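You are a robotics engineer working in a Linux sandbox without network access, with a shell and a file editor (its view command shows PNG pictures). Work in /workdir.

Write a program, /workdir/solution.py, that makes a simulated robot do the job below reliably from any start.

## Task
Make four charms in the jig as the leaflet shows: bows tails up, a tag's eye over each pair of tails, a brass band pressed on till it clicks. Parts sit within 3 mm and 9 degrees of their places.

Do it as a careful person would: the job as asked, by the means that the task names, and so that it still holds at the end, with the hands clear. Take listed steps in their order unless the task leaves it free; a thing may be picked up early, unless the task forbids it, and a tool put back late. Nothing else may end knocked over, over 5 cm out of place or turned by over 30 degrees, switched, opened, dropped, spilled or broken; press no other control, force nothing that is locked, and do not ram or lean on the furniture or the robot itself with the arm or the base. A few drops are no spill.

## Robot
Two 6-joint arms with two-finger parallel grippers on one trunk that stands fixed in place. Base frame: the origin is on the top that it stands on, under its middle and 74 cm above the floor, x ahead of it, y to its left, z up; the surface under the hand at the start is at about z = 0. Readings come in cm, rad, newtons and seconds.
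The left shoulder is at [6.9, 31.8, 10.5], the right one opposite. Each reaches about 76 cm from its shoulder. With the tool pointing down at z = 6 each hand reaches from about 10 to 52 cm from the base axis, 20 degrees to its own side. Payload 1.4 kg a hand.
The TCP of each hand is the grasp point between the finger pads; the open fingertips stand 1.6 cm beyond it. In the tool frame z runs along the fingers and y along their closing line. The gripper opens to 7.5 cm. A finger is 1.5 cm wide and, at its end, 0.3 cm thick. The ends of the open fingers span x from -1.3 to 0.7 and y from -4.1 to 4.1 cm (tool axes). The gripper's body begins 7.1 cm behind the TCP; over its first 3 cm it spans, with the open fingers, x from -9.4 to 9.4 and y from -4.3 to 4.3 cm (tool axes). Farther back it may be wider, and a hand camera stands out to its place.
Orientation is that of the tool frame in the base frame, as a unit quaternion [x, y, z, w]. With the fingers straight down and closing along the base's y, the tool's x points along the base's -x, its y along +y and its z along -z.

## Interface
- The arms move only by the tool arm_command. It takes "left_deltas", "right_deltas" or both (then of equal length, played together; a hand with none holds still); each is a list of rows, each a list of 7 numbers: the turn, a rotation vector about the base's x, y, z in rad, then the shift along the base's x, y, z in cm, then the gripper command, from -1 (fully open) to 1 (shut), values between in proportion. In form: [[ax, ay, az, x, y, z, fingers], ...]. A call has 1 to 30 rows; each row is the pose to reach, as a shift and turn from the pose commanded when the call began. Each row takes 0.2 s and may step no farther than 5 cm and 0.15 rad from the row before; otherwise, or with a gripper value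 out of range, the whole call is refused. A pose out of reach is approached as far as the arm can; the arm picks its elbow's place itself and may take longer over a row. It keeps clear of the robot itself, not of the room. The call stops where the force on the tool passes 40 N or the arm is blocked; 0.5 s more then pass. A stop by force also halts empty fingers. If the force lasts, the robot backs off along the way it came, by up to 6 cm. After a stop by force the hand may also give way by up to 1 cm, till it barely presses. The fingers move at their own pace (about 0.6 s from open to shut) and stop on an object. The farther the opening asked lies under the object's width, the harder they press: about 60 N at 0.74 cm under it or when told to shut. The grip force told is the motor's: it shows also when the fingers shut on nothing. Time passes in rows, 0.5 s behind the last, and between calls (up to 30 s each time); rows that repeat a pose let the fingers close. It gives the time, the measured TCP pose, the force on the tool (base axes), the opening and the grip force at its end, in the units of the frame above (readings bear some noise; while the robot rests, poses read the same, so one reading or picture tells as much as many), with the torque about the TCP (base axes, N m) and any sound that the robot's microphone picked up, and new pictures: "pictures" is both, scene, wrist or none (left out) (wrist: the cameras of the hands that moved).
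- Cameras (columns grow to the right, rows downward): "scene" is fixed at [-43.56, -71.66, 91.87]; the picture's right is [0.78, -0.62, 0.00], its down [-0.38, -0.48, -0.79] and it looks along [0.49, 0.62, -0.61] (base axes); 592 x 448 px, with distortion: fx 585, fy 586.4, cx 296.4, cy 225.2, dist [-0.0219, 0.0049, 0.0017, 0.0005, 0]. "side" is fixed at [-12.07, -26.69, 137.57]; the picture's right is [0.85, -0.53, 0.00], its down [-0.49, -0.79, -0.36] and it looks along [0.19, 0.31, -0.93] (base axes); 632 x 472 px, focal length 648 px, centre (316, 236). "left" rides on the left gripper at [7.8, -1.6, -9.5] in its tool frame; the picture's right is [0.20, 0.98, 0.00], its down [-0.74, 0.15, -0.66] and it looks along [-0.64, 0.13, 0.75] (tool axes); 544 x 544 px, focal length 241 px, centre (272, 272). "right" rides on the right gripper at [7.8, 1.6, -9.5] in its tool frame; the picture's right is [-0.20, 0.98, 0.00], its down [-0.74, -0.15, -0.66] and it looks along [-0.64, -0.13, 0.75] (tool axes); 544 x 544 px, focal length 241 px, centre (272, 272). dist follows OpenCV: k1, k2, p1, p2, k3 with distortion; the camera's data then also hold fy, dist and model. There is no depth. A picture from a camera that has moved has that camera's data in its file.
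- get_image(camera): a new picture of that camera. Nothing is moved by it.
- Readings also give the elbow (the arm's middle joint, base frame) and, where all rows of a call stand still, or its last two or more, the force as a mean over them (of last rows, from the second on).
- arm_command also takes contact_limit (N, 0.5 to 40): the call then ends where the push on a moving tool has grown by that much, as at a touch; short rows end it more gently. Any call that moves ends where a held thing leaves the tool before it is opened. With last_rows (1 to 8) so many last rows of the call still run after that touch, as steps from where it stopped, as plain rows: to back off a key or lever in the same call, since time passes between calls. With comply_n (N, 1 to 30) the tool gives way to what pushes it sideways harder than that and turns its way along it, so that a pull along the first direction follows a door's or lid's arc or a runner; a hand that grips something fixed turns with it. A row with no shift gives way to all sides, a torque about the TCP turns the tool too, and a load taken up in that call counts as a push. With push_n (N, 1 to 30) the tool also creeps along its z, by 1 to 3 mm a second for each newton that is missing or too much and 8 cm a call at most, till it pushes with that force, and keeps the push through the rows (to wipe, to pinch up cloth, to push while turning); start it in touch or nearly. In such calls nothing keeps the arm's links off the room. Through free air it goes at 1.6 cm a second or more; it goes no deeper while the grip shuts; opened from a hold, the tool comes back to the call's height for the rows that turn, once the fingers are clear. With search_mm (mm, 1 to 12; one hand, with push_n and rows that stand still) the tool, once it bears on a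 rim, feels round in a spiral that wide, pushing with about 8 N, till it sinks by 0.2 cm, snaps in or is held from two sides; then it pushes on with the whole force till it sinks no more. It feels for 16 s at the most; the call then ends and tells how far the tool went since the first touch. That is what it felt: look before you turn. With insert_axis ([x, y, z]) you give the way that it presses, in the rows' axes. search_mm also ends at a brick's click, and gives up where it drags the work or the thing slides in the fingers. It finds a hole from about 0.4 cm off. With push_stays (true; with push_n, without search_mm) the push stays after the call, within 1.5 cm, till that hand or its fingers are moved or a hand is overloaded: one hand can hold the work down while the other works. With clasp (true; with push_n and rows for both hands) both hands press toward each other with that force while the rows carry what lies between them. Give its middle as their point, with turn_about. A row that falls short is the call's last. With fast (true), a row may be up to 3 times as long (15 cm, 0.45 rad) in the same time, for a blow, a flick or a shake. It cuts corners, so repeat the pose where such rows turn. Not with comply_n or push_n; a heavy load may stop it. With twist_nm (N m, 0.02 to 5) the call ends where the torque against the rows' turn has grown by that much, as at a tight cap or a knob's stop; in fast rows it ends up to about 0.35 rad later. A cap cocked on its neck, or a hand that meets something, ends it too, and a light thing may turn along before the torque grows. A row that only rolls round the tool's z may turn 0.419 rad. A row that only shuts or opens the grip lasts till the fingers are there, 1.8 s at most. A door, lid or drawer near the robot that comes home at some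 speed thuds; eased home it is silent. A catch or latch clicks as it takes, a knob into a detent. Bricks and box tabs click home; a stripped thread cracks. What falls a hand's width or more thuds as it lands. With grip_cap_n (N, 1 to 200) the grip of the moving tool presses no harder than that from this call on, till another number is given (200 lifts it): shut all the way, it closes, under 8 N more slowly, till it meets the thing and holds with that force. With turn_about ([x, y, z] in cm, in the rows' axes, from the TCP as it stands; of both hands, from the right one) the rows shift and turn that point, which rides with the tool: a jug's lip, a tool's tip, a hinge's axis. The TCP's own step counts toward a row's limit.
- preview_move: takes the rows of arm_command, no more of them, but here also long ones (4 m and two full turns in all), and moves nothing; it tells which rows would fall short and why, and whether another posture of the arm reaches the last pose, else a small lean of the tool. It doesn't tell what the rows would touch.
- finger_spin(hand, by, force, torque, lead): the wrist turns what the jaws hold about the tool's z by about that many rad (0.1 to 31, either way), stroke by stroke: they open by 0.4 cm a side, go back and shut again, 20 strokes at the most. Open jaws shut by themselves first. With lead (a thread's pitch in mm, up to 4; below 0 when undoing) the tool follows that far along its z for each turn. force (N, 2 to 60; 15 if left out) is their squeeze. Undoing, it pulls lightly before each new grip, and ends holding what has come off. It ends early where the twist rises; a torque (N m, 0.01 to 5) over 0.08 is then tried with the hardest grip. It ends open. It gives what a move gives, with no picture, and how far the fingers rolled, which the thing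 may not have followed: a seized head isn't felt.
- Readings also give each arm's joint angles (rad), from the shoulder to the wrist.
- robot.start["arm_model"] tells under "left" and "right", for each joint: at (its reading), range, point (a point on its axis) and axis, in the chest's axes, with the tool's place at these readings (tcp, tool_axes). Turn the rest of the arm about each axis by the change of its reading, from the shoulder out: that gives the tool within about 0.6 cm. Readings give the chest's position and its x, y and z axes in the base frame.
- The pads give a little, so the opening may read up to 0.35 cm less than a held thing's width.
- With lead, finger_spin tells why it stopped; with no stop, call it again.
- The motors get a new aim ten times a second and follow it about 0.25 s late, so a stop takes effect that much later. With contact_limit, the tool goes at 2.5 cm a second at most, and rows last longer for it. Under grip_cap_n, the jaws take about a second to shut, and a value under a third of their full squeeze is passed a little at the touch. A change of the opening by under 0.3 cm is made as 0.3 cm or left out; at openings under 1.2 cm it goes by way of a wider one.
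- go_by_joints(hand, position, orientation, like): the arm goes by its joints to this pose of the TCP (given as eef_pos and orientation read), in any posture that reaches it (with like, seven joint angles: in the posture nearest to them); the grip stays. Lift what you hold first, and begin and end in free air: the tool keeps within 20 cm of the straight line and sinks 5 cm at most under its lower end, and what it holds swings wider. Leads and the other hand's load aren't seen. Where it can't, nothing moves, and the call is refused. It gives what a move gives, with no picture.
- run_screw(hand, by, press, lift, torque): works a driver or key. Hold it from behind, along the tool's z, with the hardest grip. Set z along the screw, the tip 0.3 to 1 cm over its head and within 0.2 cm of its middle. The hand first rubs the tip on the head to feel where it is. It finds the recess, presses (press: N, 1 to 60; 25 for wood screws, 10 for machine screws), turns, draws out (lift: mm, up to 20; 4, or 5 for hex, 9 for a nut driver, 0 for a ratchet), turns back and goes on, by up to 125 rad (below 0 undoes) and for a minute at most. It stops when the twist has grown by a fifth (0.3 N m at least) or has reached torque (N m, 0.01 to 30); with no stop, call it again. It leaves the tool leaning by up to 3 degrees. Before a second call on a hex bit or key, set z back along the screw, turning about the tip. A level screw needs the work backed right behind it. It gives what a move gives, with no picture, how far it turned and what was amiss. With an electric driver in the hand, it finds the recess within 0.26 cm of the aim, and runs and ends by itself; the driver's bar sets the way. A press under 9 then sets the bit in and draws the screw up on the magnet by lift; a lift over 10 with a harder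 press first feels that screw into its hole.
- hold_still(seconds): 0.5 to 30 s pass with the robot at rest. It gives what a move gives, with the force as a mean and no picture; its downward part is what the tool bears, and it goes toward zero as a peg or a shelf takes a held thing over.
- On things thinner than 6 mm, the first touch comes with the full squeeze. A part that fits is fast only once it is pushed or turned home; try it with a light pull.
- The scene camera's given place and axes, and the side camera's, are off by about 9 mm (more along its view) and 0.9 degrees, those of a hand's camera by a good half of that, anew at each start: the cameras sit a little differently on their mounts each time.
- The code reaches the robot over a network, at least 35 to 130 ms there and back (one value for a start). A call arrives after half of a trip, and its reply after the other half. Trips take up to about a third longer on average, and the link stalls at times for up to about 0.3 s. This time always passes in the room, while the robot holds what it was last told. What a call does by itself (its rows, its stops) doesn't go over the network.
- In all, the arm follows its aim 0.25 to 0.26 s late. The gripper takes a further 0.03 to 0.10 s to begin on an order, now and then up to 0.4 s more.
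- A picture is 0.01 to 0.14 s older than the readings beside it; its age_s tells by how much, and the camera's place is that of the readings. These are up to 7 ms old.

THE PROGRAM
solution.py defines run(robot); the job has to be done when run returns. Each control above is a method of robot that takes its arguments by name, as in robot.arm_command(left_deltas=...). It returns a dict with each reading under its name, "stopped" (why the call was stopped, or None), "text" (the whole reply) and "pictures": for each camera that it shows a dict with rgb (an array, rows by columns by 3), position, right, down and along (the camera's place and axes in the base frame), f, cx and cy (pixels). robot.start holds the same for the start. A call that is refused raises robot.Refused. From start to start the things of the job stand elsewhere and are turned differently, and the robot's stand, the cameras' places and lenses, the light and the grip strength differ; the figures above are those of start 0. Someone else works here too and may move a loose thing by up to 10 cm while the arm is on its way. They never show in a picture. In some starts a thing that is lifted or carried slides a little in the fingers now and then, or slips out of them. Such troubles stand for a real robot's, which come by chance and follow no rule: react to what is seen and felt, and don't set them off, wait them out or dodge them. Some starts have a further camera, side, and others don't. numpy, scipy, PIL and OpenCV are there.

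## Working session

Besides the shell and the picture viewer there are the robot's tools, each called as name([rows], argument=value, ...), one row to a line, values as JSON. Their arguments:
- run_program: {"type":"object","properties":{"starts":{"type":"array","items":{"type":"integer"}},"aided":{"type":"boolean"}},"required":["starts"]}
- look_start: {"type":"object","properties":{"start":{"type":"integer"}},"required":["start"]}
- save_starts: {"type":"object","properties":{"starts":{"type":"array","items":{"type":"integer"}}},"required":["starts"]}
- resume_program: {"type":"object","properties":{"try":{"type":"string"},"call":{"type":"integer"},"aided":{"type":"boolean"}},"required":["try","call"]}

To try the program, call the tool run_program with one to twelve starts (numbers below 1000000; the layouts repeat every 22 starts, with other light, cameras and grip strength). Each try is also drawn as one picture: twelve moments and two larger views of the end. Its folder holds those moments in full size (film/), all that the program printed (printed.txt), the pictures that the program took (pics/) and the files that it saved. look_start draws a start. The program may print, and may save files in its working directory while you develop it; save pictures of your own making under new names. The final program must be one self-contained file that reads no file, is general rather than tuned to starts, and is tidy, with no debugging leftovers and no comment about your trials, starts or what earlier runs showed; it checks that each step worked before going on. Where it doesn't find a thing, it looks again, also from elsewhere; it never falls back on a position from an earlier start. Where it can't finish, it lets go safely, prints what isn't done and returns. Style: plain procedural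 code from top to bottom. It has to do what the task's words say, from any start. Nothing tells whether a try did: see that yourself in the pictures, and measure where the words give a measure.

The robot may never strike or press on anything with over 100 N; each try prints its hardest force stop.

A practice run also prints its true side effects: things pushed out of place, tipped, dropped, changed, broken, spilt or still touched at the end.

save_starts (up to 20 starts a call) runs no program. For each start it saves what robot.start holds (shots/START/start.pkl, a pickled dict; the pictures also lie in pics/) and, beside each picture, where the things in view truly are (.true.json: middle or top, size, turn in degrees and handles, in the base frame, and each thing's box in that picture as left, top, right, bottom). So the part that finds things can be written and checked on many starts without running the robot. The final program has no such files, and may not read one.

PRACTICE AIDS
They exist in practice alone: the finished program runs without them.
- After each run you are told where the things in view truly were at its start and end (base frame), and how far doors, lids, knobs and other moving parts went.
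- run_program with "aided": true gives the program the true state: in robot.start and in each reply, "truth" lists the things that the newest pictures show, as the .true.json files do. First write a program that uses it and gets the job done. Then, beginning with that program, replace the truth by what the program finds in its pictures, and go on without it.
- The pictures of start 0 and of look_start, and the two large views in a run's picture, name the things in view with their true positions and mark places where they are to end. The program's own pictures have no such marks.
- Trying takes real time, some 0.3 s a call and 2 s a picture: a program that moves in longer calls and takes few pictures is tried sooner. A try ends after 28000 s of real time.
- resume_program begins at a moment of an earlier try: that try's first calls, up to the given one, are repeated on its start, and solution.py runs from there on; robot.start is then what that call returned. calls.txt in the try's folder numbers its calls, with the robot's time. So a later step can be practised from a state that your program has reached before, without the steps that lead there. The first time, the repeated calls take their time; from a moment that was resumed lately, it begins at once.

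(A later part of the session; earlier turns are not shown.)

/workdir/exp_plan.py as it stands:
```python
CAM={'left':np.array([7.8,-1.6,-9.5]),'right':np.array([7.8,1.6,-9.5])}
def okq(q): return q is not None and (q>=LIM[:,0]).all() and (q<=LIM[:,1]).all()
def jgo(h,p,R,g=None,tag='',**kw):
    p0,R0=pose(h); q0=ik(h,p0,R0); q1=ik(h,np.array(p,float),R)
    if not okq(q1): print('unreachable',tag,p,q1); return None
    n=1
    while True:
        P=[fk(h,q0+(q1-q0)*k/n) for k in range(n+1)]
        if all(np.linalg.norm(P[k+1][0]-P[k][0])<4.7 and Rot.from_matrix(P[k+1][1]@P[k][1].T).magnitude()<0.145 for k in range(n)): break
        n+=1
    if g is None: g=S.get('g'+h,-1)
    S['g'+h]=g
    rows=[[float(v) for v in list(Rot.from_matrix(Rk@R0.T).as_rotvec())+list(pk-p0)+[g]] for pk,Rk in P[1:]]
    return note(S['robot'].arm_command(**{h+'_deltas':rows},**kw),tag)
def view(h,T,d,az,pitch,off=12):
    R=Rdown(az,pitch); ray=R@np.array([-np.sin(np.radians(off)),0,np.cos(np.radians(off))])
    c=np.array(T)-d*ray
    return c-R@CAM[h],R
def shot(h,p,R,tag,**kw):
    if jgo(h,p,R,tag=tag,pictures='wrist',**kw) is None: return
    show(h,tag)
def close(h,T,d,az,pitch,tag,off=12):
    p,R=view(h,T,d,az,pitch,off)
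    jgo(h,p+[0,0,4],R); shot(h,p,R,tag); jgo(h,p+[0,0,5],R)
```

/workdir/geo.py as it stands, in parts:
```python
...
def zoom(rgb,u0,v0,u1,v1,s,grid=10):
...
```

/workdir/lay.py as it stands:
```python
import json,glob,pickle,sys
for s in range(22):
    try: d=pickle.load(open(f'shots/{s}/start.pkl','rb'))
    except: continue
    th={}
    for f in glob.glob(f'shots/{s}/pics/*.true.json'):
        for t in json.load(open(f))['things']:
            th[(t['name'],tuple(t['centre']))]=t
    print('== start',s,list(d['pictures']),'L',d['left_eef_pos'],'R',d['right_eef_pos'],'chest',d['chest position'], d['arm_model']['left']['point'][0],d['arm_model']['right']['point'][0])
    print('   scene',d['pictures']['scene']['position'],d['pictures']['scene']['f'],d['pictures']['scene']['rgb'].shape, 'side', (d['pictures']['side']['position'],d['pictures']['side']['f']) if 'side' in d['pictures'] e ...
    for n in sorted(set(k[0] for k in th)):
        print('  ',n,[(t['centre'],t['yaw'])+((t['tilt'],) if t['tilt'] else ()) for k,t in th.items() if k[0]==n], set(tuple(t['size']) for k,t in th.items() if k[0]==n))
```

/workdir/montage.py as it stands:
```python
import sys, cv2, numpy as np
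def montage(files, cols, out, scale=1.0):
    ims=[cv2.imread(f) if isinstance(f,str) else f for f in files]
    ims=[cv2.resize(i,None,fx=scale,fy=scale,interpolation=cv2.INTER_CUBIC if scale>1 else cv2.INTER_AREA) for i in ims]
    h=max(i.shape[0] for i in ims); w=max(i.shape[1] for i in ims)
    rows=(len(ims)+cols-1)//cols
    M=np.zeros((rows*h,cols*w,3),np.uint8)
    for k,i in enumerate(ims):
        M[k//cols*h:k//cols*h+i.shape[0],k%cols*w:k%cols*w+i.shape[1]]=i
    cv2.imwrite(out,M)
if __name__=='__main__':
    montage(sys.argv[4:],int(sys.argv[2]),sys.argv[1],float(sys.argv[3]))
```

run_program(starts=[2,6])

```text
start 2: the program ran to its end; ended at 24 s after 16 calls; force stops 0; side effects: none; picture: runs/006_start2/film.png
truly, at the start (base frame, cm): stiff-tailed bow middle [29.5, 57.1, 2.8], turned -78.0 degrees; blank tag middle [30.2, 10.1, 2.0], turned 2.0 degrees; stiff-tailed bow middle [31.0, 50.0, 2.8], turned -78.0 degrees; blank tag middle [30.4, 5.7, 2.0], turned 2.0 degrees; stiff-tailed bow middle [35.7, 58.4, 2.8], turned -78.0 degrees; blank tag middle [30.6, 1.3, 2.0], turned 2.0 degrees; stiff-tailed bow middle [37.2, 51.4, 2.8], turned -78.0 degrees; blank tag middle [30.7, -3.1, 2.0], turned 2.0 degrees; brass crimp band middle [15.9, 21.1, 1.3], turned -2.0 degrees; brass crimp band middle [27.6, 38.3, 0.5], turned 91.0 degrees; brass crimp band middle [26.8, 22.4, 0.5], turned -112.0 degrees; brass crimp band middle [30.0, 24.7, 0.5], turned 18.0 degrees; leaflet middle [52.2, 30.2, 13.3], turned -90.0 degrees; box of crimp bands middle [58.6, -19.0, 4.0], turned -96.0 degrees; bow holder middle [33.3, 54.2, 0.8], turned -78.0 degrees; tag rest middle [33.5, 3.6, 0.9], turned -88.0 degrees
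truly, at the end (base frame, cm): stiff-tailed bow middle [29.5, 57.1, 2.8], turned -78.0 degrees; blank tag middle [30.2, 10.1, 2.0], turned 2.0 degrees; stiff-tailed bow middle [31.0, 50.0, 2.8], turned -78.0 degrees; blank tag middle [30.4, 5.7, 2.0], turned 2.0 degrees; stiff-tailed bow middle [35.7, 58.4, 2.8], turned -78.0 degrees; blank tag middle [30.6, 1.3, 2.0], turned 2.0 degrees; stiff-tailed bow middle [37.2, 51.4, 2.8], turned -78.0 degrees; blank tag middle [30.7, -3.1, 2.0], turned 2.0 degrees; brass crimp band middle [15.9, 21.1, 1.3], turned -2.0 degrees; brass crimp band middle [27.6, 38.3, 0.5], turned 91.0 degrees; brass crimp band middle [26.8, 22.4, 0.5], turned -112.0 degrees; brass crimp band middle [30.0, 24.7, 0.5], turned 18.0 degrees; bow holder middle [33.3, 54.2, 0.8], turned -78.0 degrees; box of crimp bands middle [58.6, -19.0, 4.0], turned -96.0 degrees; red cord cone middle [58.6, 67.0, 8.4], turned -90.0 degrees; leaflet middle [52.2, 30.2, 13.3], turned -90.0 degrees
unreachable hold0 [37, 55, 12] [0.6332151  0.70794965 0.88456367 1.54907934 1.57079633 0.42377559]
hold1 t 3.8 p [30.88 50.41  7.25] rv [ 0.19 -0.37 12.06] F [0.3, 1.3, 2.8] gap 7.5 0.1 None ["left joints allow a turn about the tool's z of: [1.571, -2.618]"]
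hold2 t 5.4 p [35.75 57.54  6.73] rv [-0.44 -9.15 49.62] F [-3.6, -3.1, -2.3] gap 7.5 0.1 None ["left joints allow a turn about the tool's z of: [2.269, -1.92]"]
hold3 t 7.5 p [33.16 55.34  8.72] rv [  0.38  -0.28 100.14] F [4.2, 4.5, 1.6] gap 7.5 0.1 None ["left joints allow a turn about the tool's z of: [3.142, -1.047]"]
hold4 t 11.4 p [33.82 54.12  9.08] rv [ -0.17   0.19 -29.32] F [-4.0, -2.5, -2.6] gap 7.5 0.1 None ["left joints allow a turn about the tool's z of: [0.873, -3.316]"]
bowc t 15.8 p [35.58 60.03  5.94] rv [  0.11 -55.51  11.88] F [-1.0, -0.5, 1.8] gap 7.5 0.0 None ["left joints allow a turn about the tool's z of: [1.571, -2.618]"]
bowc2 t 19.5 p [32.55 63.07  6.6 ] rv [ -0.24 -62.31  50.46] F [0.5, 2.7, 1.9] gap 7.5 0.1 None ["left joints allow a turn about the tool's z of: [2.094, -2.094]"]
bowc3 t 23.6 p [28.33 56.52  6.  ] rv [ 3.0000e-02 -5.4990e+01  1.0014e+02] F [-0.3, 1.1, 2.3] gap 7.5 0.1 None ["left joints allow a turn about the tool's z of: [3.142, -1.047]"]

start 6: the program ran to its end; ended at 25 s after 20 calls; force stops 0; side effects: none; picture: runs/006_start6/film.png
truly, at the start (base frame, cm): stiff-tailed bow middle [19.3, 14.3, 2.8], turned -77.0 degrees; blank tag middle [16.8, -39.2, 2.0], turned -20.0 degrees; stiff-tailed bow middle [20.8, 7.3, 2.8], turned -77.0 degrees; blank tag middle [15.4, -43.4, 2.0], turned -20.0 degrees; stiff-tailed bow middle [25.5, 15.7, 2.8], turned -77.0 degrees; blank tag middle [13.9, -47.5, 2.0], turned -20.0 degrees; stiff-tailed bow middle [27.1, 8.7, 2.8], turned -77.0 degrees; blank tag middle [12.4, -51.6, 2.0], turned -20.0 degrees; brass crimp band middle [17.8, -64.0, 0.5], turned 11.0 degrees; brass crimp band middle [39.2, -43.9, 0.5], turned -9.0 degrees; brass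 crimp band middle [33.2, -16.5, 0.5], turned -9.0 degrees; brass crimp band middle [33.2, -19.7, 0.5], turned 120.0 degrees; leaflet middle [57.1, -14.0, 13.3], turned -96.0 degrees; red cord cone middle [63.6, 27.0, 8.4], turned -90.0 degrees; bow holder middle [23.2, 11.5, 0.8], turned -77.0 degrees; tag rest middle [17.4, -46.4, 0.9], turned -110.0 degrees
truly, at the end (base frame, cm): stiff-tailed bow middle [19.3, 14.3, 2.8], turned -77.0 degrees; blank tag middle [16.8, -39.2, 2.0], turned -20.0 degrees; stiff-tailed bow middle [20.8, 7.3, 2.8], turned -77.0 degrees; blank tag middle [15.4, -43.4, 2.0], turned -20.0 degrees; stiff-tailed bow middle [25.5, 15.7, 2.8], turned -77.0 degrees; blank tag middle [13.9, -47.5, 2.0], turned -20.0 degrees; stiff-tailed bow middle [27.1, 8.7, 2.8], turned -77.0 degrees; blank tag middle [12.4, -51.6, 2.0], turned -20.0 degrees; brass crimp band middle [17.8, -64.0, 0.5], turned 11.0 degrees; brass crimp band middle [39.2, -43.9, 0.5], turned -9.0 degrees; brass crimp band middle [33.2, -16.5, 0.5], turned -9.0 degrees; brass crimp band middle [33.2, -19.7, 0.5], turned 120.0 degrees; bow holder middle [23.2, 11.5, 0.8], turned -77.0 degrees; leaflet middle [57.1, -14.0, 13.3], turned -96.0 degrees; tag rest middle [17.4, -46.4, 0.9], turned -110.0 degrees
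tool's z of: [2.094, -2.094]", "right joints allow a turn about the tool's z of: [1.222, -3.142]"]
 t 6.6 p [30.17 29.98 14.08] rv [0.   0.23 0.  ] F [2.6, 0.2, 1.6] gap 5.61 0.1 None ["left joints allow a turn about the tool's z of: [2.094, -2.094]", "right joints allow a turn about the tool's z of: [1.222, -3.142]"]
 t 6.6 p [21.78 -8.24 12.19] rv [ 0.46 -0.12  0.11] F [1.1, 0.4, 0.7] gap 5.61 0.1 None ["left joints allow a turn about the tool's z of: [2.094, -2.094]", "right joints allow a turn about the tool's z of: [1.222, -3.142]"]
 t 8.0 p [30.15 30.07 14.1 ] rv [0.   0.23 0.11] F [1.5, 0.0, 0.7] gap 3.8 0.1 None ["left joints allow a turn about the tool's z of: [2.094, -2.094]", "right joints allow a turn about the tool's z of: [1.222, -3.142]"]
 t 8.0 p [21.81 -8.25 12.15] rv [ 0.46 -0.12  0.11] F [-0.6, -0.4, -0.1] gap 3.8 0.1 None ["left joints allow a turn about the tool's z of: [2.094, -2.094]", "right joints allow a turn about the tool's z of: [1.222, -3.142]"]
 t 9.4 p [30.15 30.09 14.09] rv [0.   0.23 0.11] F [1.6, 0.7, 0.7] gap 2.31 0.1 None ["left joints allow a turn about the tool's z of: [2.094, -2.094]", "right joints allow a turn about the tool's z of: [1.222, -3.142]"]
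 t 9.4 p [21.79 -8.25 12.15] rv [ 0.46 -0.    0.11] F [0.5, 0.4, 0.9] gap 2.31 0.0 None ["left joints allow a turn about the tool's z of: [2.094, -2.094]", "right joints allow a turn about the tool's z of: [1.222, -3.142]"]
 t 10.8 p [30.15 30.06 14.09] rv [0.   0.23 0.  ] F [0.8, 0.6, 0.5] gap 1.09 0.1 None ["left joints allow a turn about the tool's z of: [2.094, -2.094]", "right joints allow a turn about the tool's z of: [1.222, -3.142]"]
 t 10.8 p [21.8  -8.24 12.09] rv [ 0.46 -0.    0.11] F [-0.8, 0.1, -0.2] gap 1.09 0.1 None ["left joints allow a turn about the tool's z of: [2.094, -2.094]", "right joints allow a turn about the tool's z of: [1.222, -3.142]"]
 t 12.3 p [30.14 30.09 14.09] rv [0.   0.23 0.11] F [1.5, -0.7, 0.3] gap 0.0 38.6 None ["left joints allow a turn about the tool's z of: [2.094, -2.094]", "right joints allow a turn about the tool's z of: [1.222, -3.142]"]
 t 12.3 p [21.77 -8.24 12.09] rv [ 0.34 -0.    0.11] F [-0.2, 0.1, -0.3] gap 0.0 39.0 None ["left joints allow a turn about the tool's z of: [2.094, -2.094]", "right joints allow a turn about the tool's z of: [1.222, -3.142]"]
grip0 t 16.3 p [19.95  9.96 13.8 ] rv [ -0.18 -50.06 -59.78] F [1.4, -0.7, 2.9] gap 0.0 38.5 None ["left joints allow a turn about the tool's z of: [2.094, -2.269]"]
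```

```bash
cd /workdir; python3 -c "
import pickle;from geo import *
from montage import montage
L=dict(pickle.load(open('runs/006_start2/log.pkl','rb')))
montage([zoom(L[k]['pictures']['left']['rgb'],40,0,504,330,2) for k in ('bowc','bowc2','bowc3','hold1')],2,'v/a.png')
L=dict(pickle.load(open('runs/006_start6/log.pkl','rb')))
montage([zoom(L[k]['pictures']['left']['rgb'],0,0,544,400,1.6,20) for k in ('grip0','grip1','grip2','grip3')],2,'v/b.png')
"
```

```text
(no output)
```

View /workdir/v/a.png

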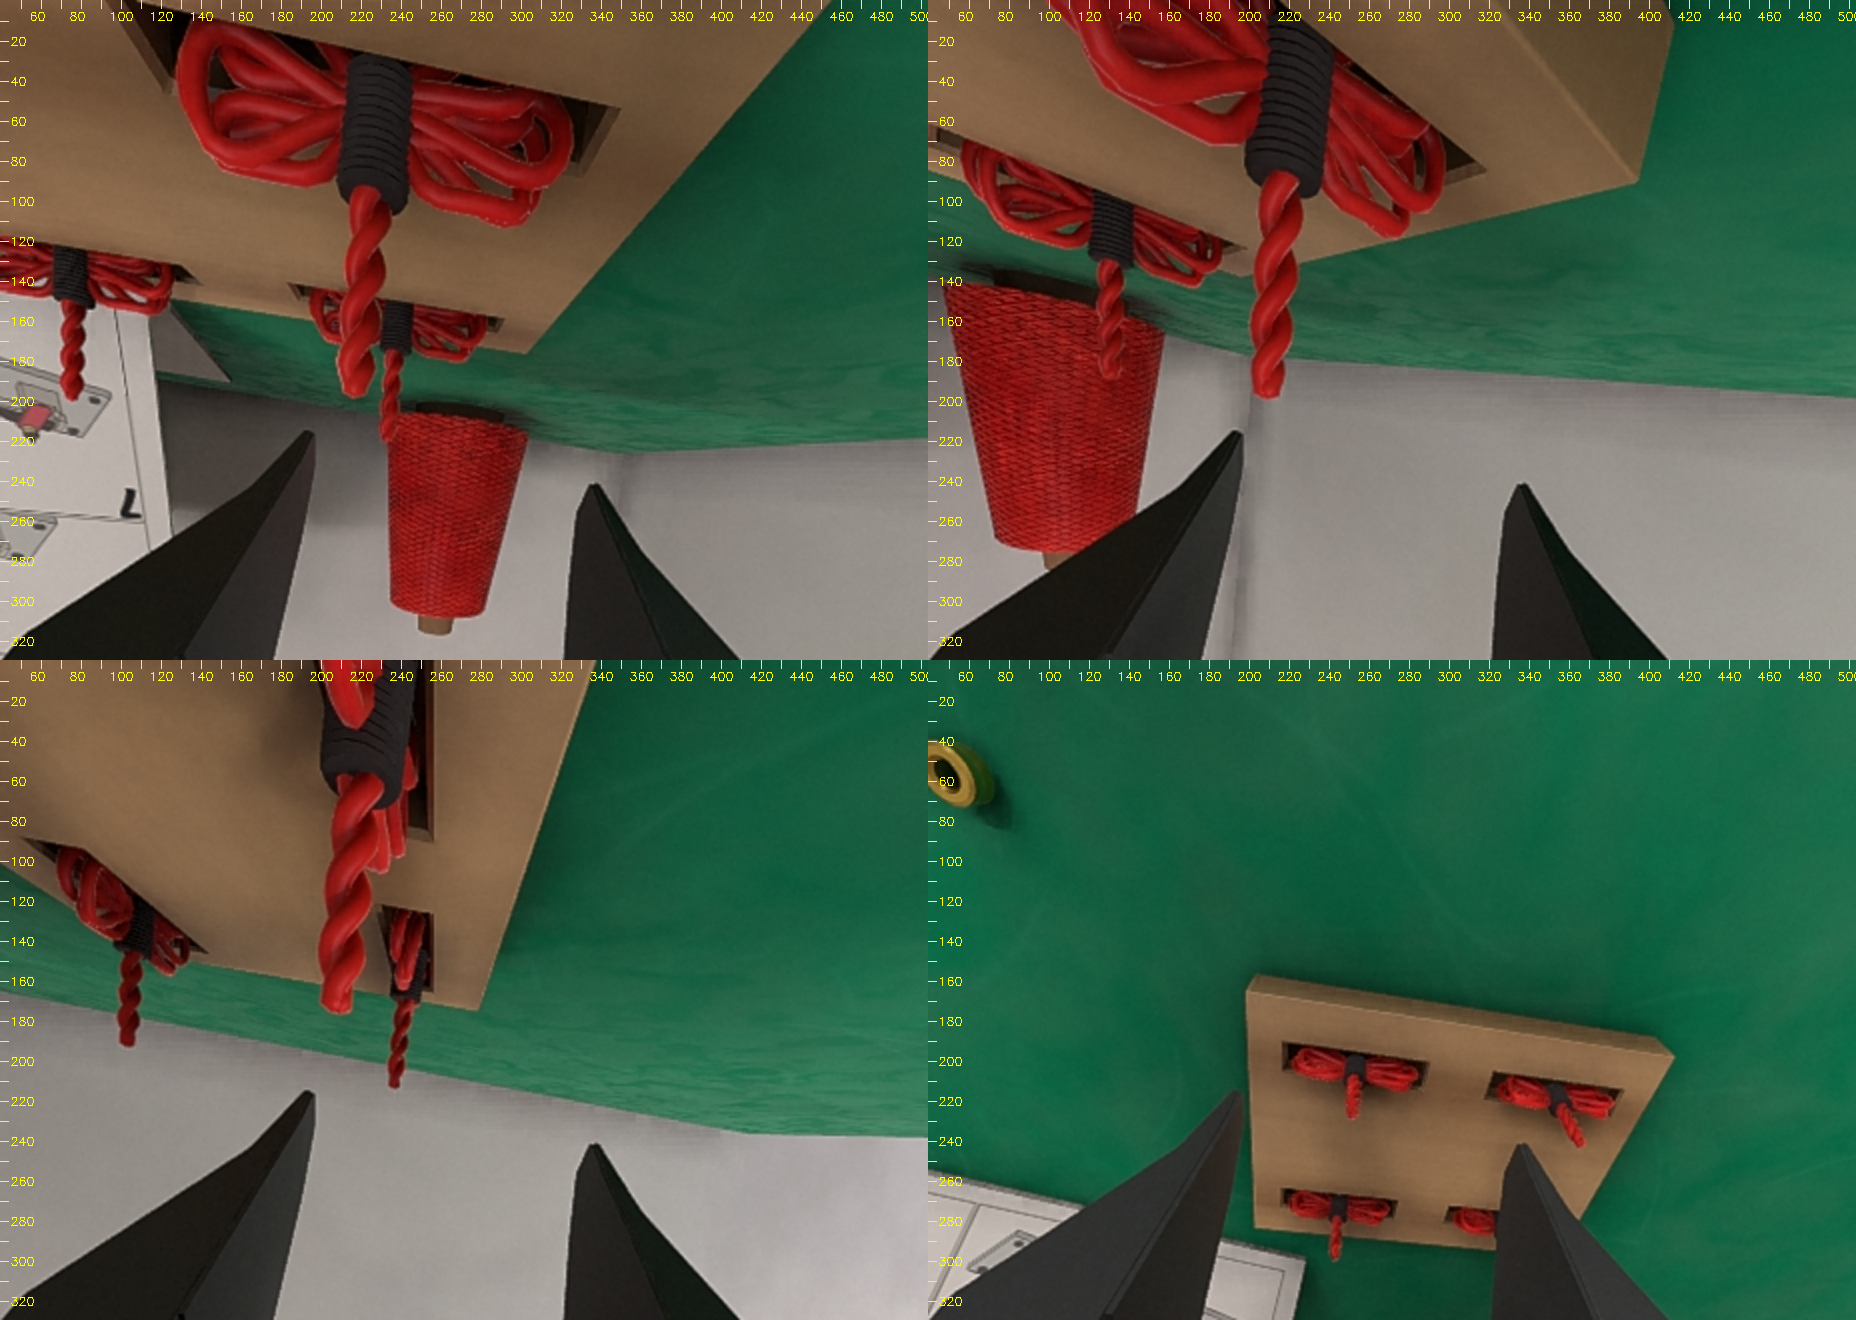

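View /workdir/v/b.png

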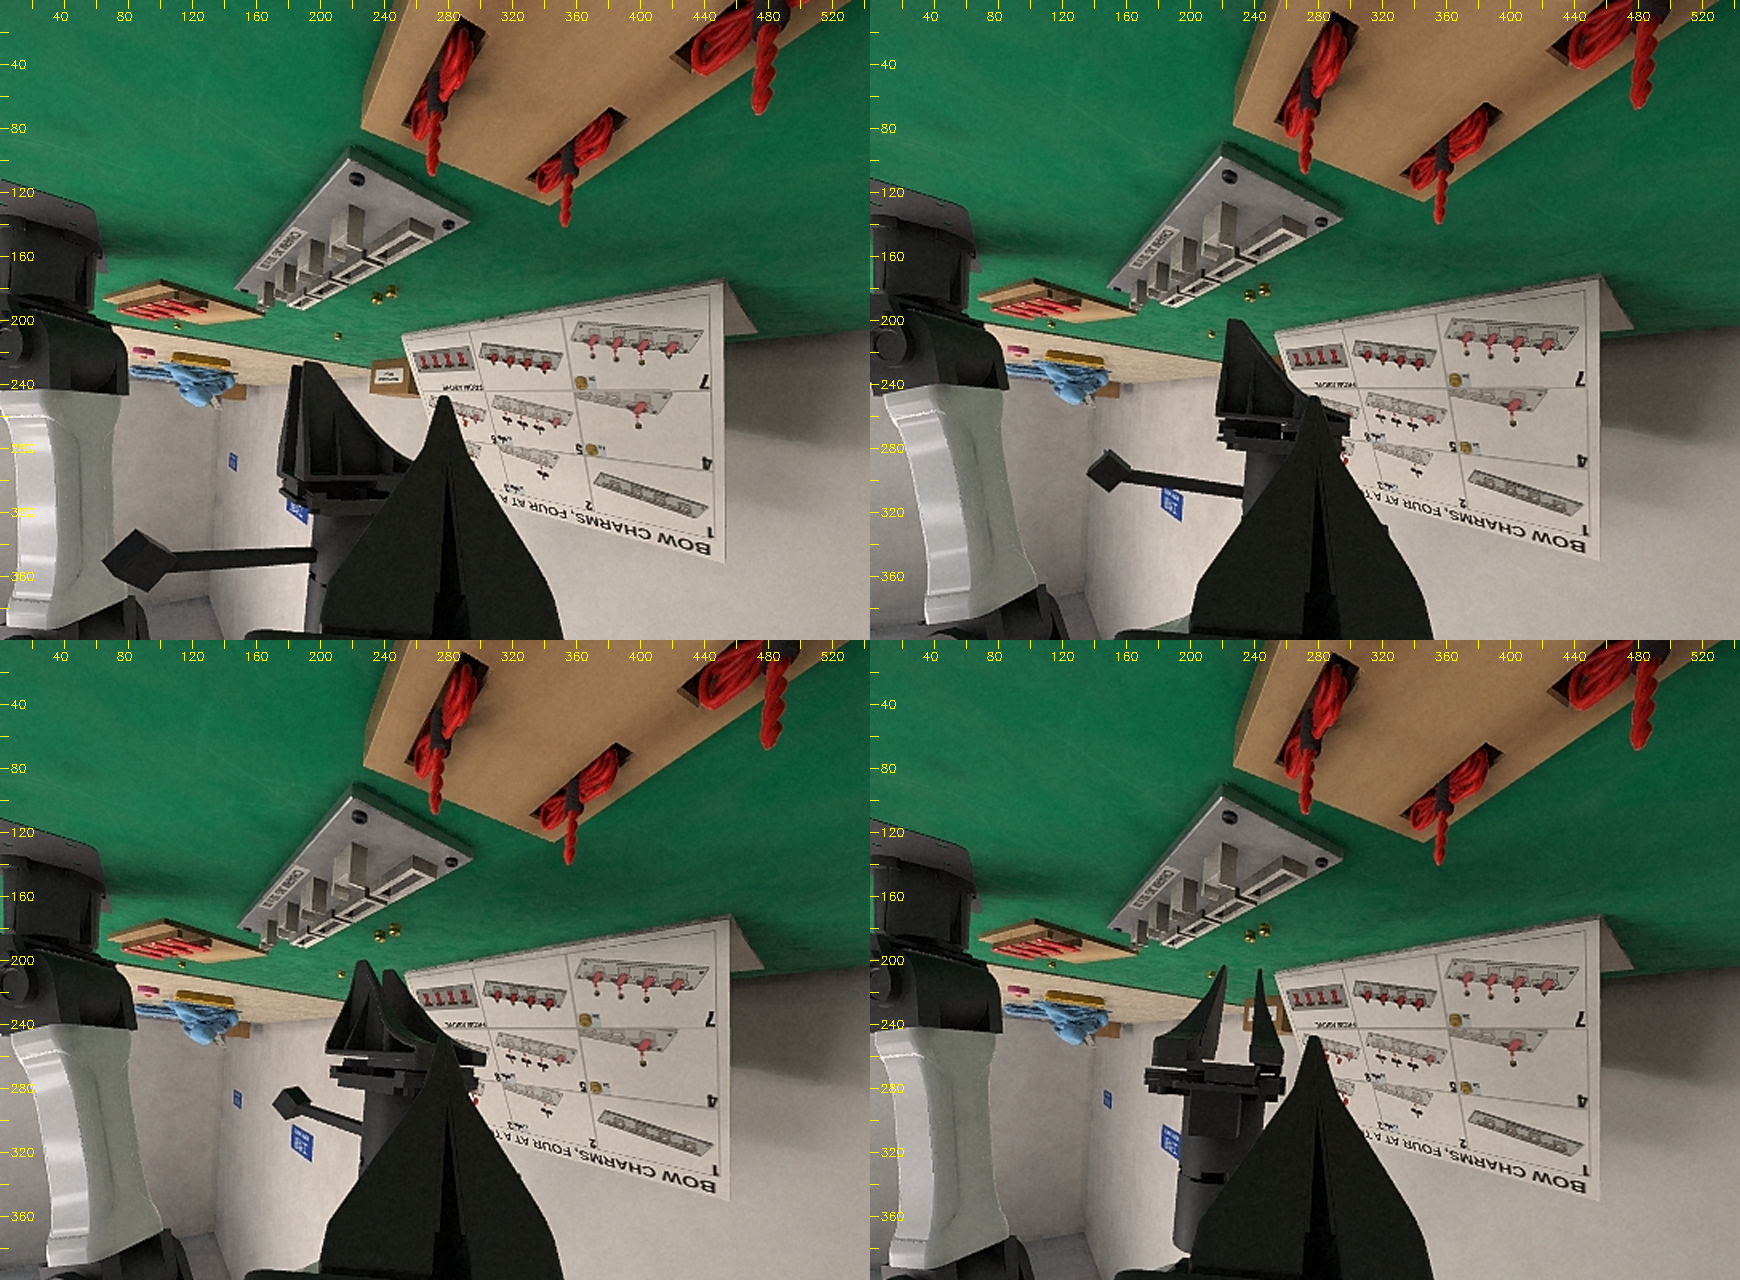

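```bash
cd /workdir; python3 -c "
import pickle;from geo import *
from montage import montage
L=dict(pickle.load(open('runs/006_start6/log.pkl','rb')))
def br(i): return (255*(i/255.)**.55).astype(np.uint8)
montage([zoom(br(L['grip1']['pictures']['left']['rgb']),180,190,310,300,7,10),zoom(br(L['grip3']['pictures']['left']['rgb']),160,190,290,300,7,10)],2,'v/a.png')
montage([zoom(br(L['open%d'%k]['pictures']['right']['rgb']),40,200,500,460,2,10) for k in (0,2,4,5)],2,'v/b.png')
for k in range(6): print(L['open%d'%k]['left_finger_gap'],L['open%d'%k]['right_finger_gap'])
"
```

```text
7.5 7.5
5.61 5.61
3.8 3.8
2.31 2.31
1.09 1.09
0.0 0.0
```

View /workdir/v/a.png

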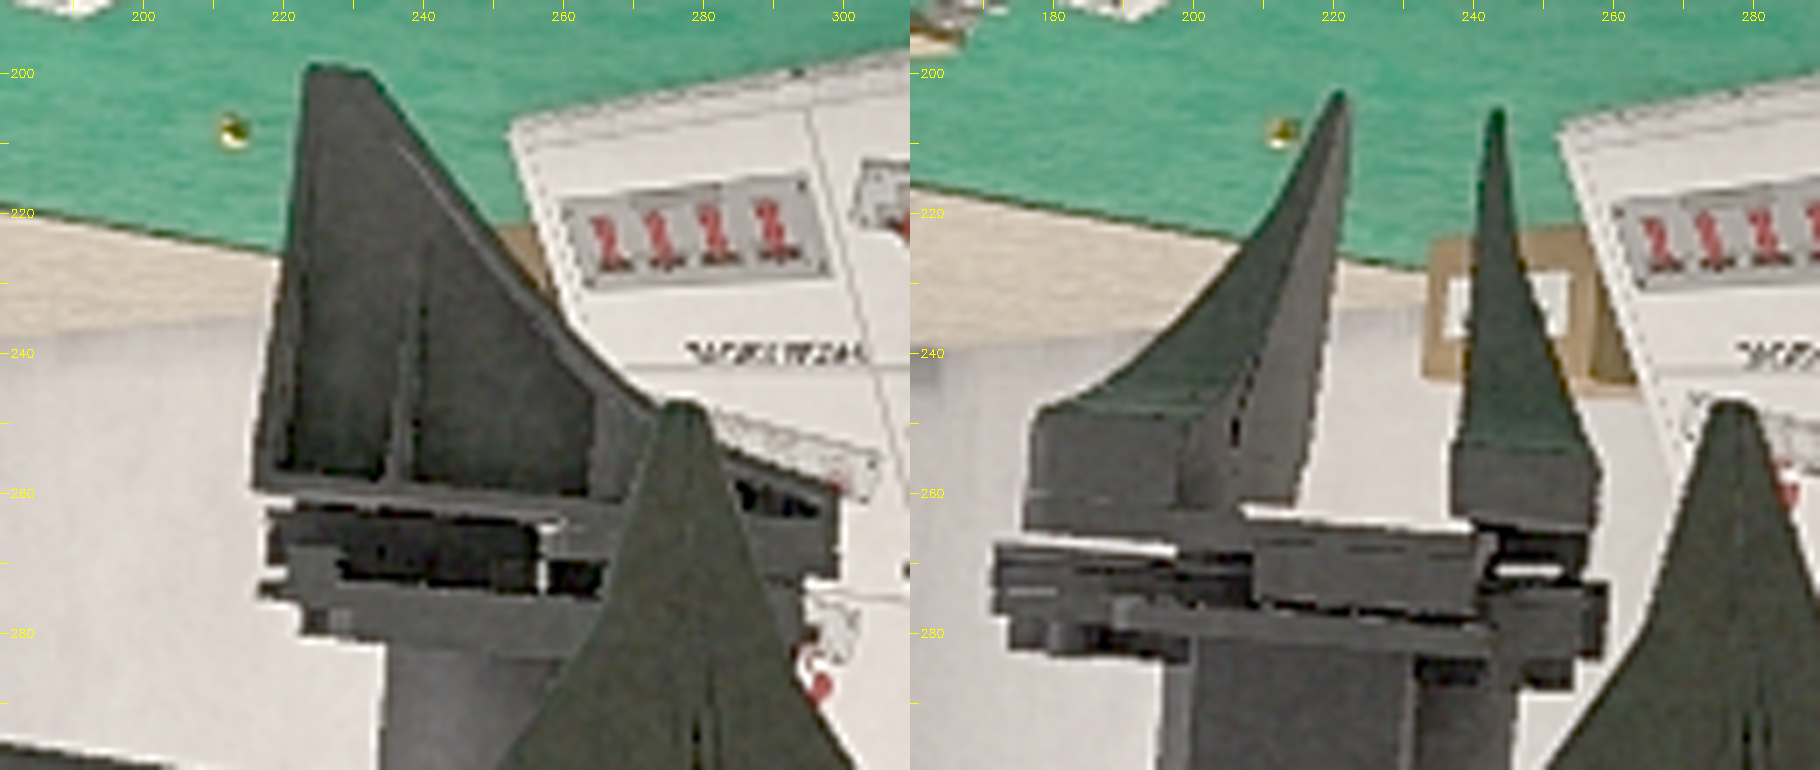

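View /workdir/v/b.png

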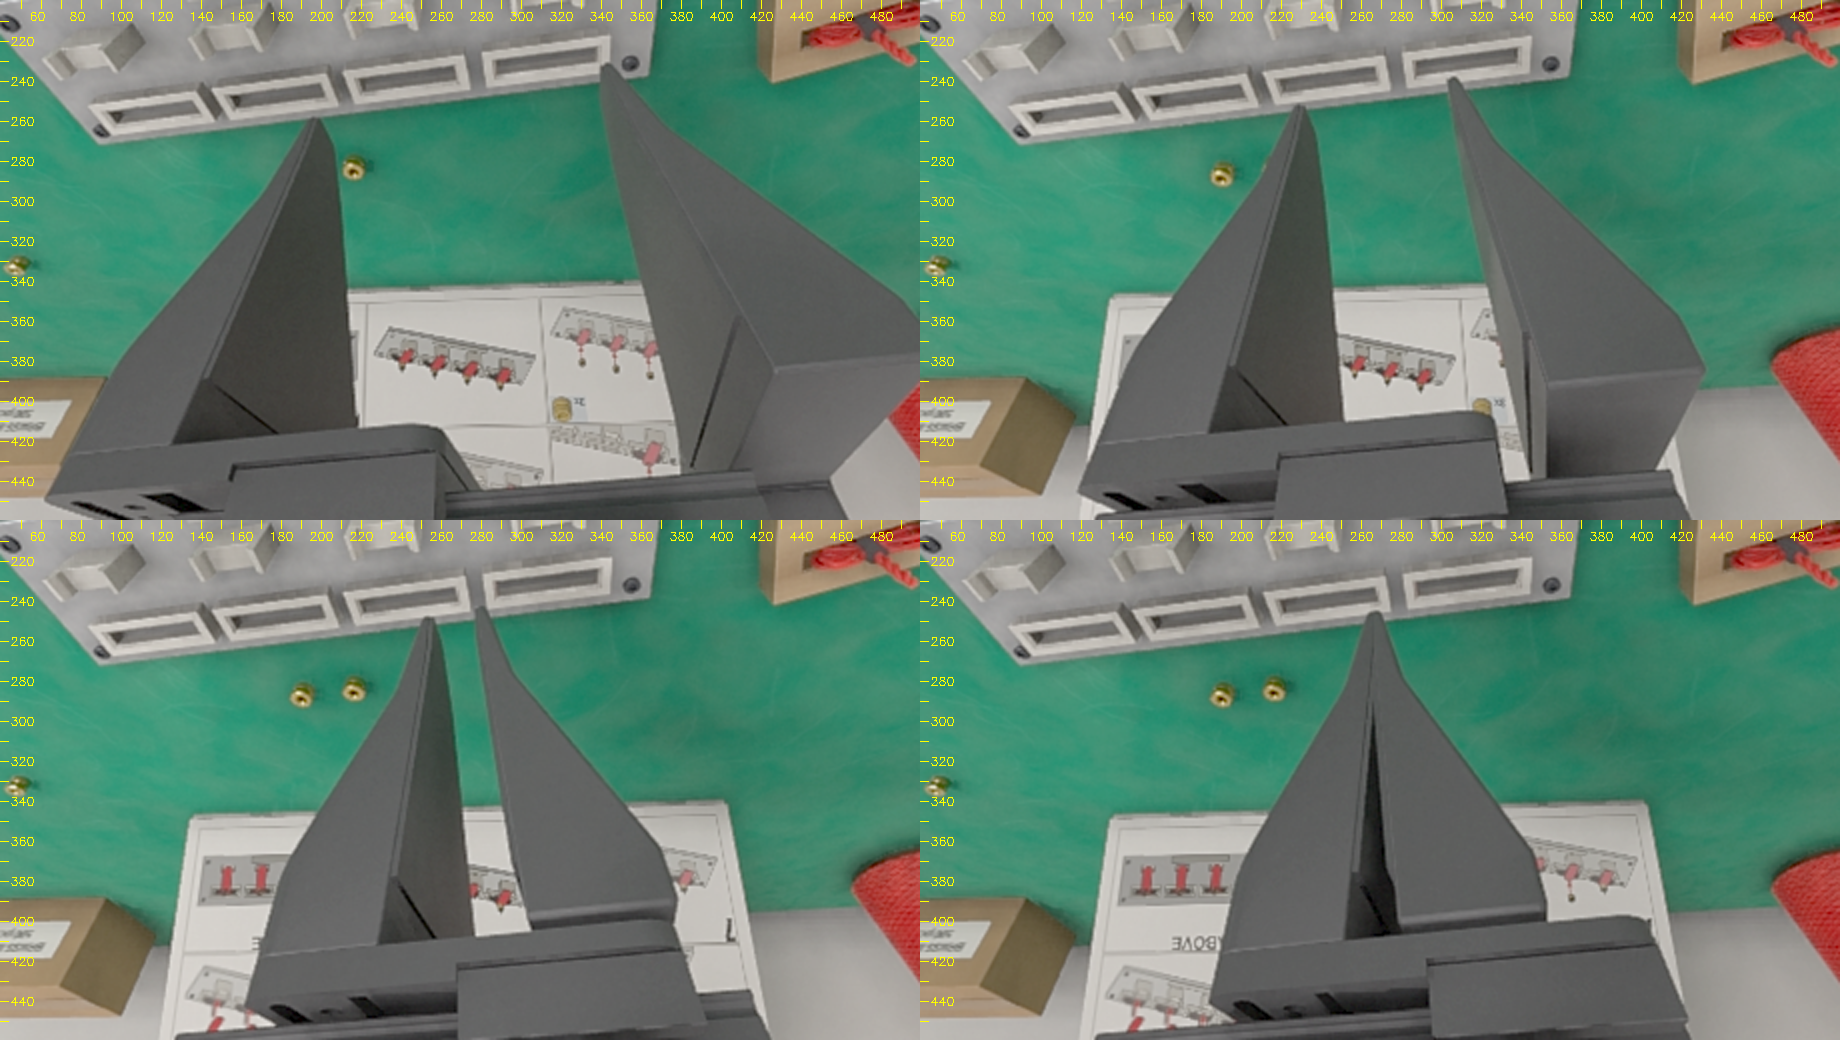

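```bash
cd /workdir
cat > ef.py <<'E'
import numpy as np, cv2
from scipy.spatial.transform import Rotation as Rot
def camof(pic):
    R=np.stack([pic['right'],pic['down'],pic['along']],1)
    return Rot.from_matrix(R).as_matrix(),np.array(pic['position'],float)
def pix(pic,Pc): return Pc[...,:2]/Pc[...,2:]*pic['f']+[pic['cx']-.5,pic['cy']-.5]
def seg(a,b,out,kind,step=0.25,trim=0.08):
    a,b=np.array(a,float),np.array(b,float); L=np.linalg.norm(b-a); n=max(2,int(L/step))
    return n,a,b,np.array(out,float),kind,trim/L
def hidden(P,eye,boxes):
    d=eye-P; hid=np.zeros(len(P),bool)
    with np.errstate(divide='ignore',invalid='ignore'):
        for lo,hi in boxes:
            t0=(np.array(lo)+.02-P)/d; t1=(np.array(hi)-.02-P)/d
            a=np.minimum(t0,t1).max(1); b=np.maximum(t0,t1).min(1)
            hid|=(a<b)&(b>0)&(a<1)
    return hid
def profiles(img,uv,n,reach):
    s=np.arange(-reach-2,reach+2.01,.5); t=n[:,::-1]*[1,-1]
    acc=0
    for k in (-1,0,1):
        g=(uv[:,None]+n[:,None]*s[None,:,None]+k*t[:,None]).astype(np.float32)
        acc=acc+cv2.remap(img,g[...,0],g[...,1],cv2.INTER_LINEAR,borderMode=cv2.BORDER_REPLICATE)
    return s,acc/3
KER=np.array([-.06,-.25,-.5,-.48,0,.48,.5,.25,.06]);
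def steps(img,uv,n,w,reach):
    s,pr=profiles(img,uv,n,reach)
    g=sum(KER[k]*pr[:,k:len(s)-8+k] for k in range(9)); s=s[4:-4]
    sc=np.where(np.abs(w).sum(1)[:,None]>0,np.einsum('nsc,nc->ns',g,w),np.linalg.norm(g,axis=2))
    pk=(sc[:,1:-1]>=sc[:,:-2])&(sc[:,1:-1]>sc[:,2:])
    k=np.argmax(np.where(pk,sc[:,1:-1],-1e9)*np.exp(-.5*(s[1:-1]/reach)**2),1)+1; i=np.arange(len(uv))
    a,b,c=sc[i,k-1],sc[i,k],sc[i,k+1]
    off=s[k]+.25*(a-c)/np.minimum(a-2*b+c,-1e-6)
    return off,np.where(pk.any(1),b,0)
E
cat > ba1.py <<'E'
import pickle,sys
from ef import *
from geo import zoom
from scipy.optimize import least_squares
np.set_printoptions(precision=3,suppress=True,linewidth=170)
G=dict(PX=4.204,PY=15,SX=3.262,SY=14.124,SZ=.975,SR=.42,pitch=6.663,px=2.103,pw=.99,pl=2.915,pz=1.614,iw=.531,il=2.441,sx=-1.874,sw=.572,sl=1.403,si=1.0,sz=3.267,sf=2.8,lx0=-4.031,lx1=-2.954,ly=5.55,PZ=.8)
GREEN=(-.7,.7,0); DARK=(-.58,-.58,-.58); ANY=(0,0,0); LIGHT=(.58,.58,.58)
def model(g):
    globals().update(g)
    P=[];T=[];O=[];W=[];K=[]
    def line(a,b,o,w,n,k):
        a,b=np.array(a,float),np.array(b,float)
        for f in (np.arange(n)+1)/(n+1): P.append(a+(b-a)*f);T.append(b-a);O.append(o);W.append(w);K.append(k)
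    def rect(x0,x1,y0,y1,z,sg,w,nx,ny,k):
        line((x0,y0,z),(x0,y1,z),(-sg,0,0),w,ny,k);line((x1,y0,z),(x1,y1,z),(sg,0,0),w,ny,k)
        line((x0,y0,z),(x1,y0,z),(0,-sg,0),w,nx,k);line((x0,y1,z),(x1,y1,z),(0,sg,0),w,nx,k)
    boxes=[((-PX,-PY,0),(PX,PY,PZ))]
    rect(-PX,PX,-PY,PY,PZ,1,GREEN,24,60,0); rect(-PX,PX,-PY,PY,0,1,GREEN,24,60,1)
    rect(lx0,lx1,-ly,ly,PZ,1,ANY,3,20,5)
    for a in (-1,1):
        for b in (-1,1):
            for t in np.arange(12)*np.pi/6:
                o=np.array([np.cos(t),np.sin(t),0]); P.append(np.array([a*SX,b*SY,SZ])+SR*o);T.append((-o[1],o[0],0));O.append(o);W.append(LIGHT);K.append(6)
    for k in range(4):
        y=(k-1.5)*pitch
        rect(px-pw,px+pw,y-pl,y+pl,pz,1,DARK,6,14,2); rect(px-iw,px+iw,y-il,y+il,pz,-1,DARK,3,12,3)
        boxes+=[((sx-sw,y-sl,0),(sx+sw,y+sl,sf)),((sx-sw,y-sl,0),(sx+sw,y-si,sz)),((sx-sw,y+si,0),(sx+sw,y+sl,sz))]
        rect(sx-sw,sx+sw,y-sl,y-si,sz,1,DARK,4,1,4); rect(sx-sw,sx+sw,y+si,y+sl,sz,1,DARK,4,1,4)
        for a in (-1,1): line((sx+a*sw,y-si,sf),(sx+a*sw,y+si,sf),(a,0,0),DARK,6,7)
    return [np.array(a,float) for a in (P,T,O,W,K)]+[boxes]
def match(pic,R,c,M,reach,kinds):
    P,T,O,W,K,boxes=M
    facing=((c-P)*O).sum(1)>0
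    ok=np.isin(K,kinds)&~hidden(P,c,boxes)&np.where(K==0,~facing,True)&np.where(np.isin(K,(1,)),facing,True)&np.where(K==6,~facing,True)
    Pc=(P-c)@R; ok&=Pc[:,2]>1; uv=pix(pic,Pc); ok&=((uv>3)&(uv<540)).all(1)
    ok&=uv[:,1]<215+np.abs(uv[:,0]-270)*.1
    i=np.nonzero(ok)[0]; uv=uv[i]
    t=pix(pic,Pc[i]+.001*T[i]@R)-uv; t/=np.linalg.norm(t,axis=1)[:,None]; n=t[:,::-1]*[1,-1]
    n*=np.sign(((pix(pic,Pc[i]+.001*O[i]@R)-uv)*n).sum(1))[:,None]
    off,st=steps(pic['rgb'].astype(np.float32),uv,n,W[i],reach)
    g=st>8
    return i[g],(uv+n*off[:,None])[g],n[g]
def fit(pic,R,c,M):
    for reach,kinds in ((25,(0,1)),(10,(0,1)),(4,(0,1)),(3,range(8)),(2,range(8))):
        i,uv,n=match(pic,R,c,M,reach,list(kinds)); P=M[0][i]; R0,c0=R,c
        f=lambda x:np.r_[((pix(pic,(P-c0-x[3:])@(Rot.from_rotvec(x[:3]).as_matrix()@R0))-uv)*n).sum(1),x[:3]*10,x[3:]*.5]
        r=least_squares(f,np.zeros(6),loss='cauchy',f_scale=reach/6); R=Rot.from_rotvec(r.x[:3]).as_matrix()@R0; c=c0+r.x[3:]
    return R,c,r.fun[:-6]
if __name__=='__main__':
    V=[]
    L=dict(pickle.load(open('runs/005_start18/log.pkl','rb')))
    R0=Rot.from_rotvec([-0.035,-0.037,-0.026]).as_matrix(); t0=np.array([24.35,4,0])
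    M=model(G)
    for k in range(9):
        pic=L['jig%d'%k]['pictures']['left']; R,c=camof(pic); R,c,r=fit(pic,R0.T@R,R0.T@(c-t0),M)
        print(k,len(r),np.median(np.abs(r)),c); V.append([pic,R,c])
    keys=[k for k in G if k not in ('PY','PZ')]
    for it in range(3):
        M=model(G); ms=[match(p,R,c,M,2,list(range(8))) for p,R,c in V]
        def f(x):
            P=model({**G,**dict(zip(keys,x[6*len(V):]))})[0]
            return np.concatenate([((pix(p,(P[i]-c-x[6*k+3:6*k+6])@(Rot.from_rotvec(x[6*k:6*k+3]).as_matrix()@R))-uv)*n).sum(1) for k,((p,R,c),(i,uv,n)) in enumerate(zip(V,ms))])
        r=least_squares(f,np.r_[np.zeros(6*len(V)),[G[k] for k in keys]],loss='cauchy',f_scale=.3)
        G.update(zip(keys,r.x[6*len(V):]))
        for k,v in enumerate(V): v[1]=Rot.from_rotvec(r.x[6*k:6*k+3]).as_matrix()@v[1]; v[2]=v[2]+r.x[6*k+3:6*k+6]
        Ks=np.concatenate([M[4][m[0]] for m in ms])
        print({k:round(float(v),3) for k,v in G.items()},[round(np.median(np.abs(r.fun[Ks==k])),2) for k in range(8)])
    pickle.dump(V,open('v/V18.pkl','wb'))
    for p,R,c in V:
        Rr,cr=camof(p); D=Rr@R.T; print(np.degrees(Rot.from_matrix(D).as_rotvec()),cr-D@c,cr-c)
    ims=[]
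    for k in (2,4):
        p,R,c=V[k]; im=zoom(p['rgb'],0,0,544,240,3.4,0); i,uv,n=ms[k]
        for u in pix(p,(model(G)[0][i]-c)@R): cv2.circle(im,tuple(((u+.5)*3.4).astype(int)),1,(0,0,255),-1)
        ims.append(im)
    cv2.imwrite('v/a.png',np.vstack(ims))
E
time python3 ba1.py
```

```text
0 621 0.3979238497981459 [-3.964 -1.176 25.57 ]
1 557 0.3597960297449472 [-4.585 -1.193 18.517]
2 278 0.2539025663525578 [-1.841 -1.579 15.171]
3 298 0.33839919941613106 [-2.284  3.469 16.435]
4 399 0.36003437461012766 [-3.261 -8.037 14.342]
5 421 0.4937279918429751 [-1.865 -3.172 15.427]
6 347 0.234759822574585 [-4.314  3.726 14.517]
7 220 0.309215290268956 [-5.548 -2.344 19.663]
8 184 0.5004390213019263 [-2.188  7.328 18.534]
{'PX': 4.25, 'PY': 15.0, 'SX': 3.252, 'SY': 14.019, 'SZ': 1.032, 'SR': 0.404, 'pitch': 6.608, 'px': 2.048, 'pw': 0.999, 'pl': 2.907, 'pz': 1.714, 'iw': 0.515, 'il': 2.499, 'sx': -1.905, 'sw': 0.553, 'sl': 1.404, 'si': 0.997, 'sz': 3.317, 'sf': 2.615, 'lx0': -4.056, 'lx1': -2.945, 'ly': 5.522, 'PZ': 0.8} [np.float64(0.13), np.float64(0.12), np.float64(0.08), np.float64(0.71), np.float64(0.14), np.float64(0.2), np.float64(0.2), np.float64(0.16)]
{'PX': 4.251, 'PY': 15.0, 'SX': 3.257, 'SY': 14.028, 'SZ': 1.022, 'SR': 0.408, 'pitch': 6.611, 'px': 2.047, 'pw': 1.0, 'pl': 2.907, 'pz': 1.708, 'iw': 0.507, 'il': 2.508, 'sx': -1.908, 'sw': 0.552, 'sl': 1.405, 'si': 0.997, 'sz': 3.303, 'sf': 2.593, 'lx0': -4.056, 'lx1': -2.947, 'ly': 5.52, 'PZ': 0.8} [np.float64(0.12), np.float64(0.14), np.float64(0.07), np.float64(0.52), np.float64(0.14), np.float64(0.17), np.float64(0.18), np.float64(0.14)]
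{'PX': 4.25, 'PY': 15.0, 'SX': 3.257, 'SY': 14.03, 'SZ': 1.018, 'SR': 0.409, 'pitch': 6.613, 'px': 2.047, 'pw': 1.0, 'pl': 2.907, 'pz': 1.704, 'iw': 0.5, 'il': 2.509, 'sx': -1.909, 'sw': 0.552, 'sl': 1.405, 'si': 0.999, 'sz': 3.3, 'sf': 2.594, 'lx0': -4.055, 'lx1': -2.947, 'ly': 5.52, 'PZ': 0.8} [np.float64(0.12), np.float64(0.13), np.float64(0.07), np.float64(0.46), np.float64(0.15), np.float64(0.17), np.float64(0.18), np.float64(0.14)]
[-1.733 -1.48  -1.597] [24.479  3.8    0.099] [23.804  4.707 -0.009]
[-1.941 -1.632 -1.367] [24.444  3.945  0.117] [23.901  4.69  -0.002]
[-2.407 -1.75  -1.475] [24.621  4.064 -0.17 ] [24.125  4.765 -0.193]
[-1.147 -1.703 -1.295] [24.4    4.145  0.195] [23.993  4.538  0.039]
[-2.032 -1.192 -1.634] [24.233  3.976 -0.084] [23.714  4.593  0.11 ]
[-1.775 -1.55  -1.358] [24.425  4.195 -0.035] [23.938  4.723 -0.002]
[-1.617 -1.924 -1.165] [24.658  4.09   0.186] [24.256  4.593 -0.085]
[-2.736 -1.742 -1.457] [24.273  4.174  0.186] [23.642  5.266  0.066]
[-3.13  -0.957 -1.573] [24.547  3.599  0.352] [24.456  4.676 -0.121]
real	0m12.964s
user	0m15.569s
sys	0m0.265s
```

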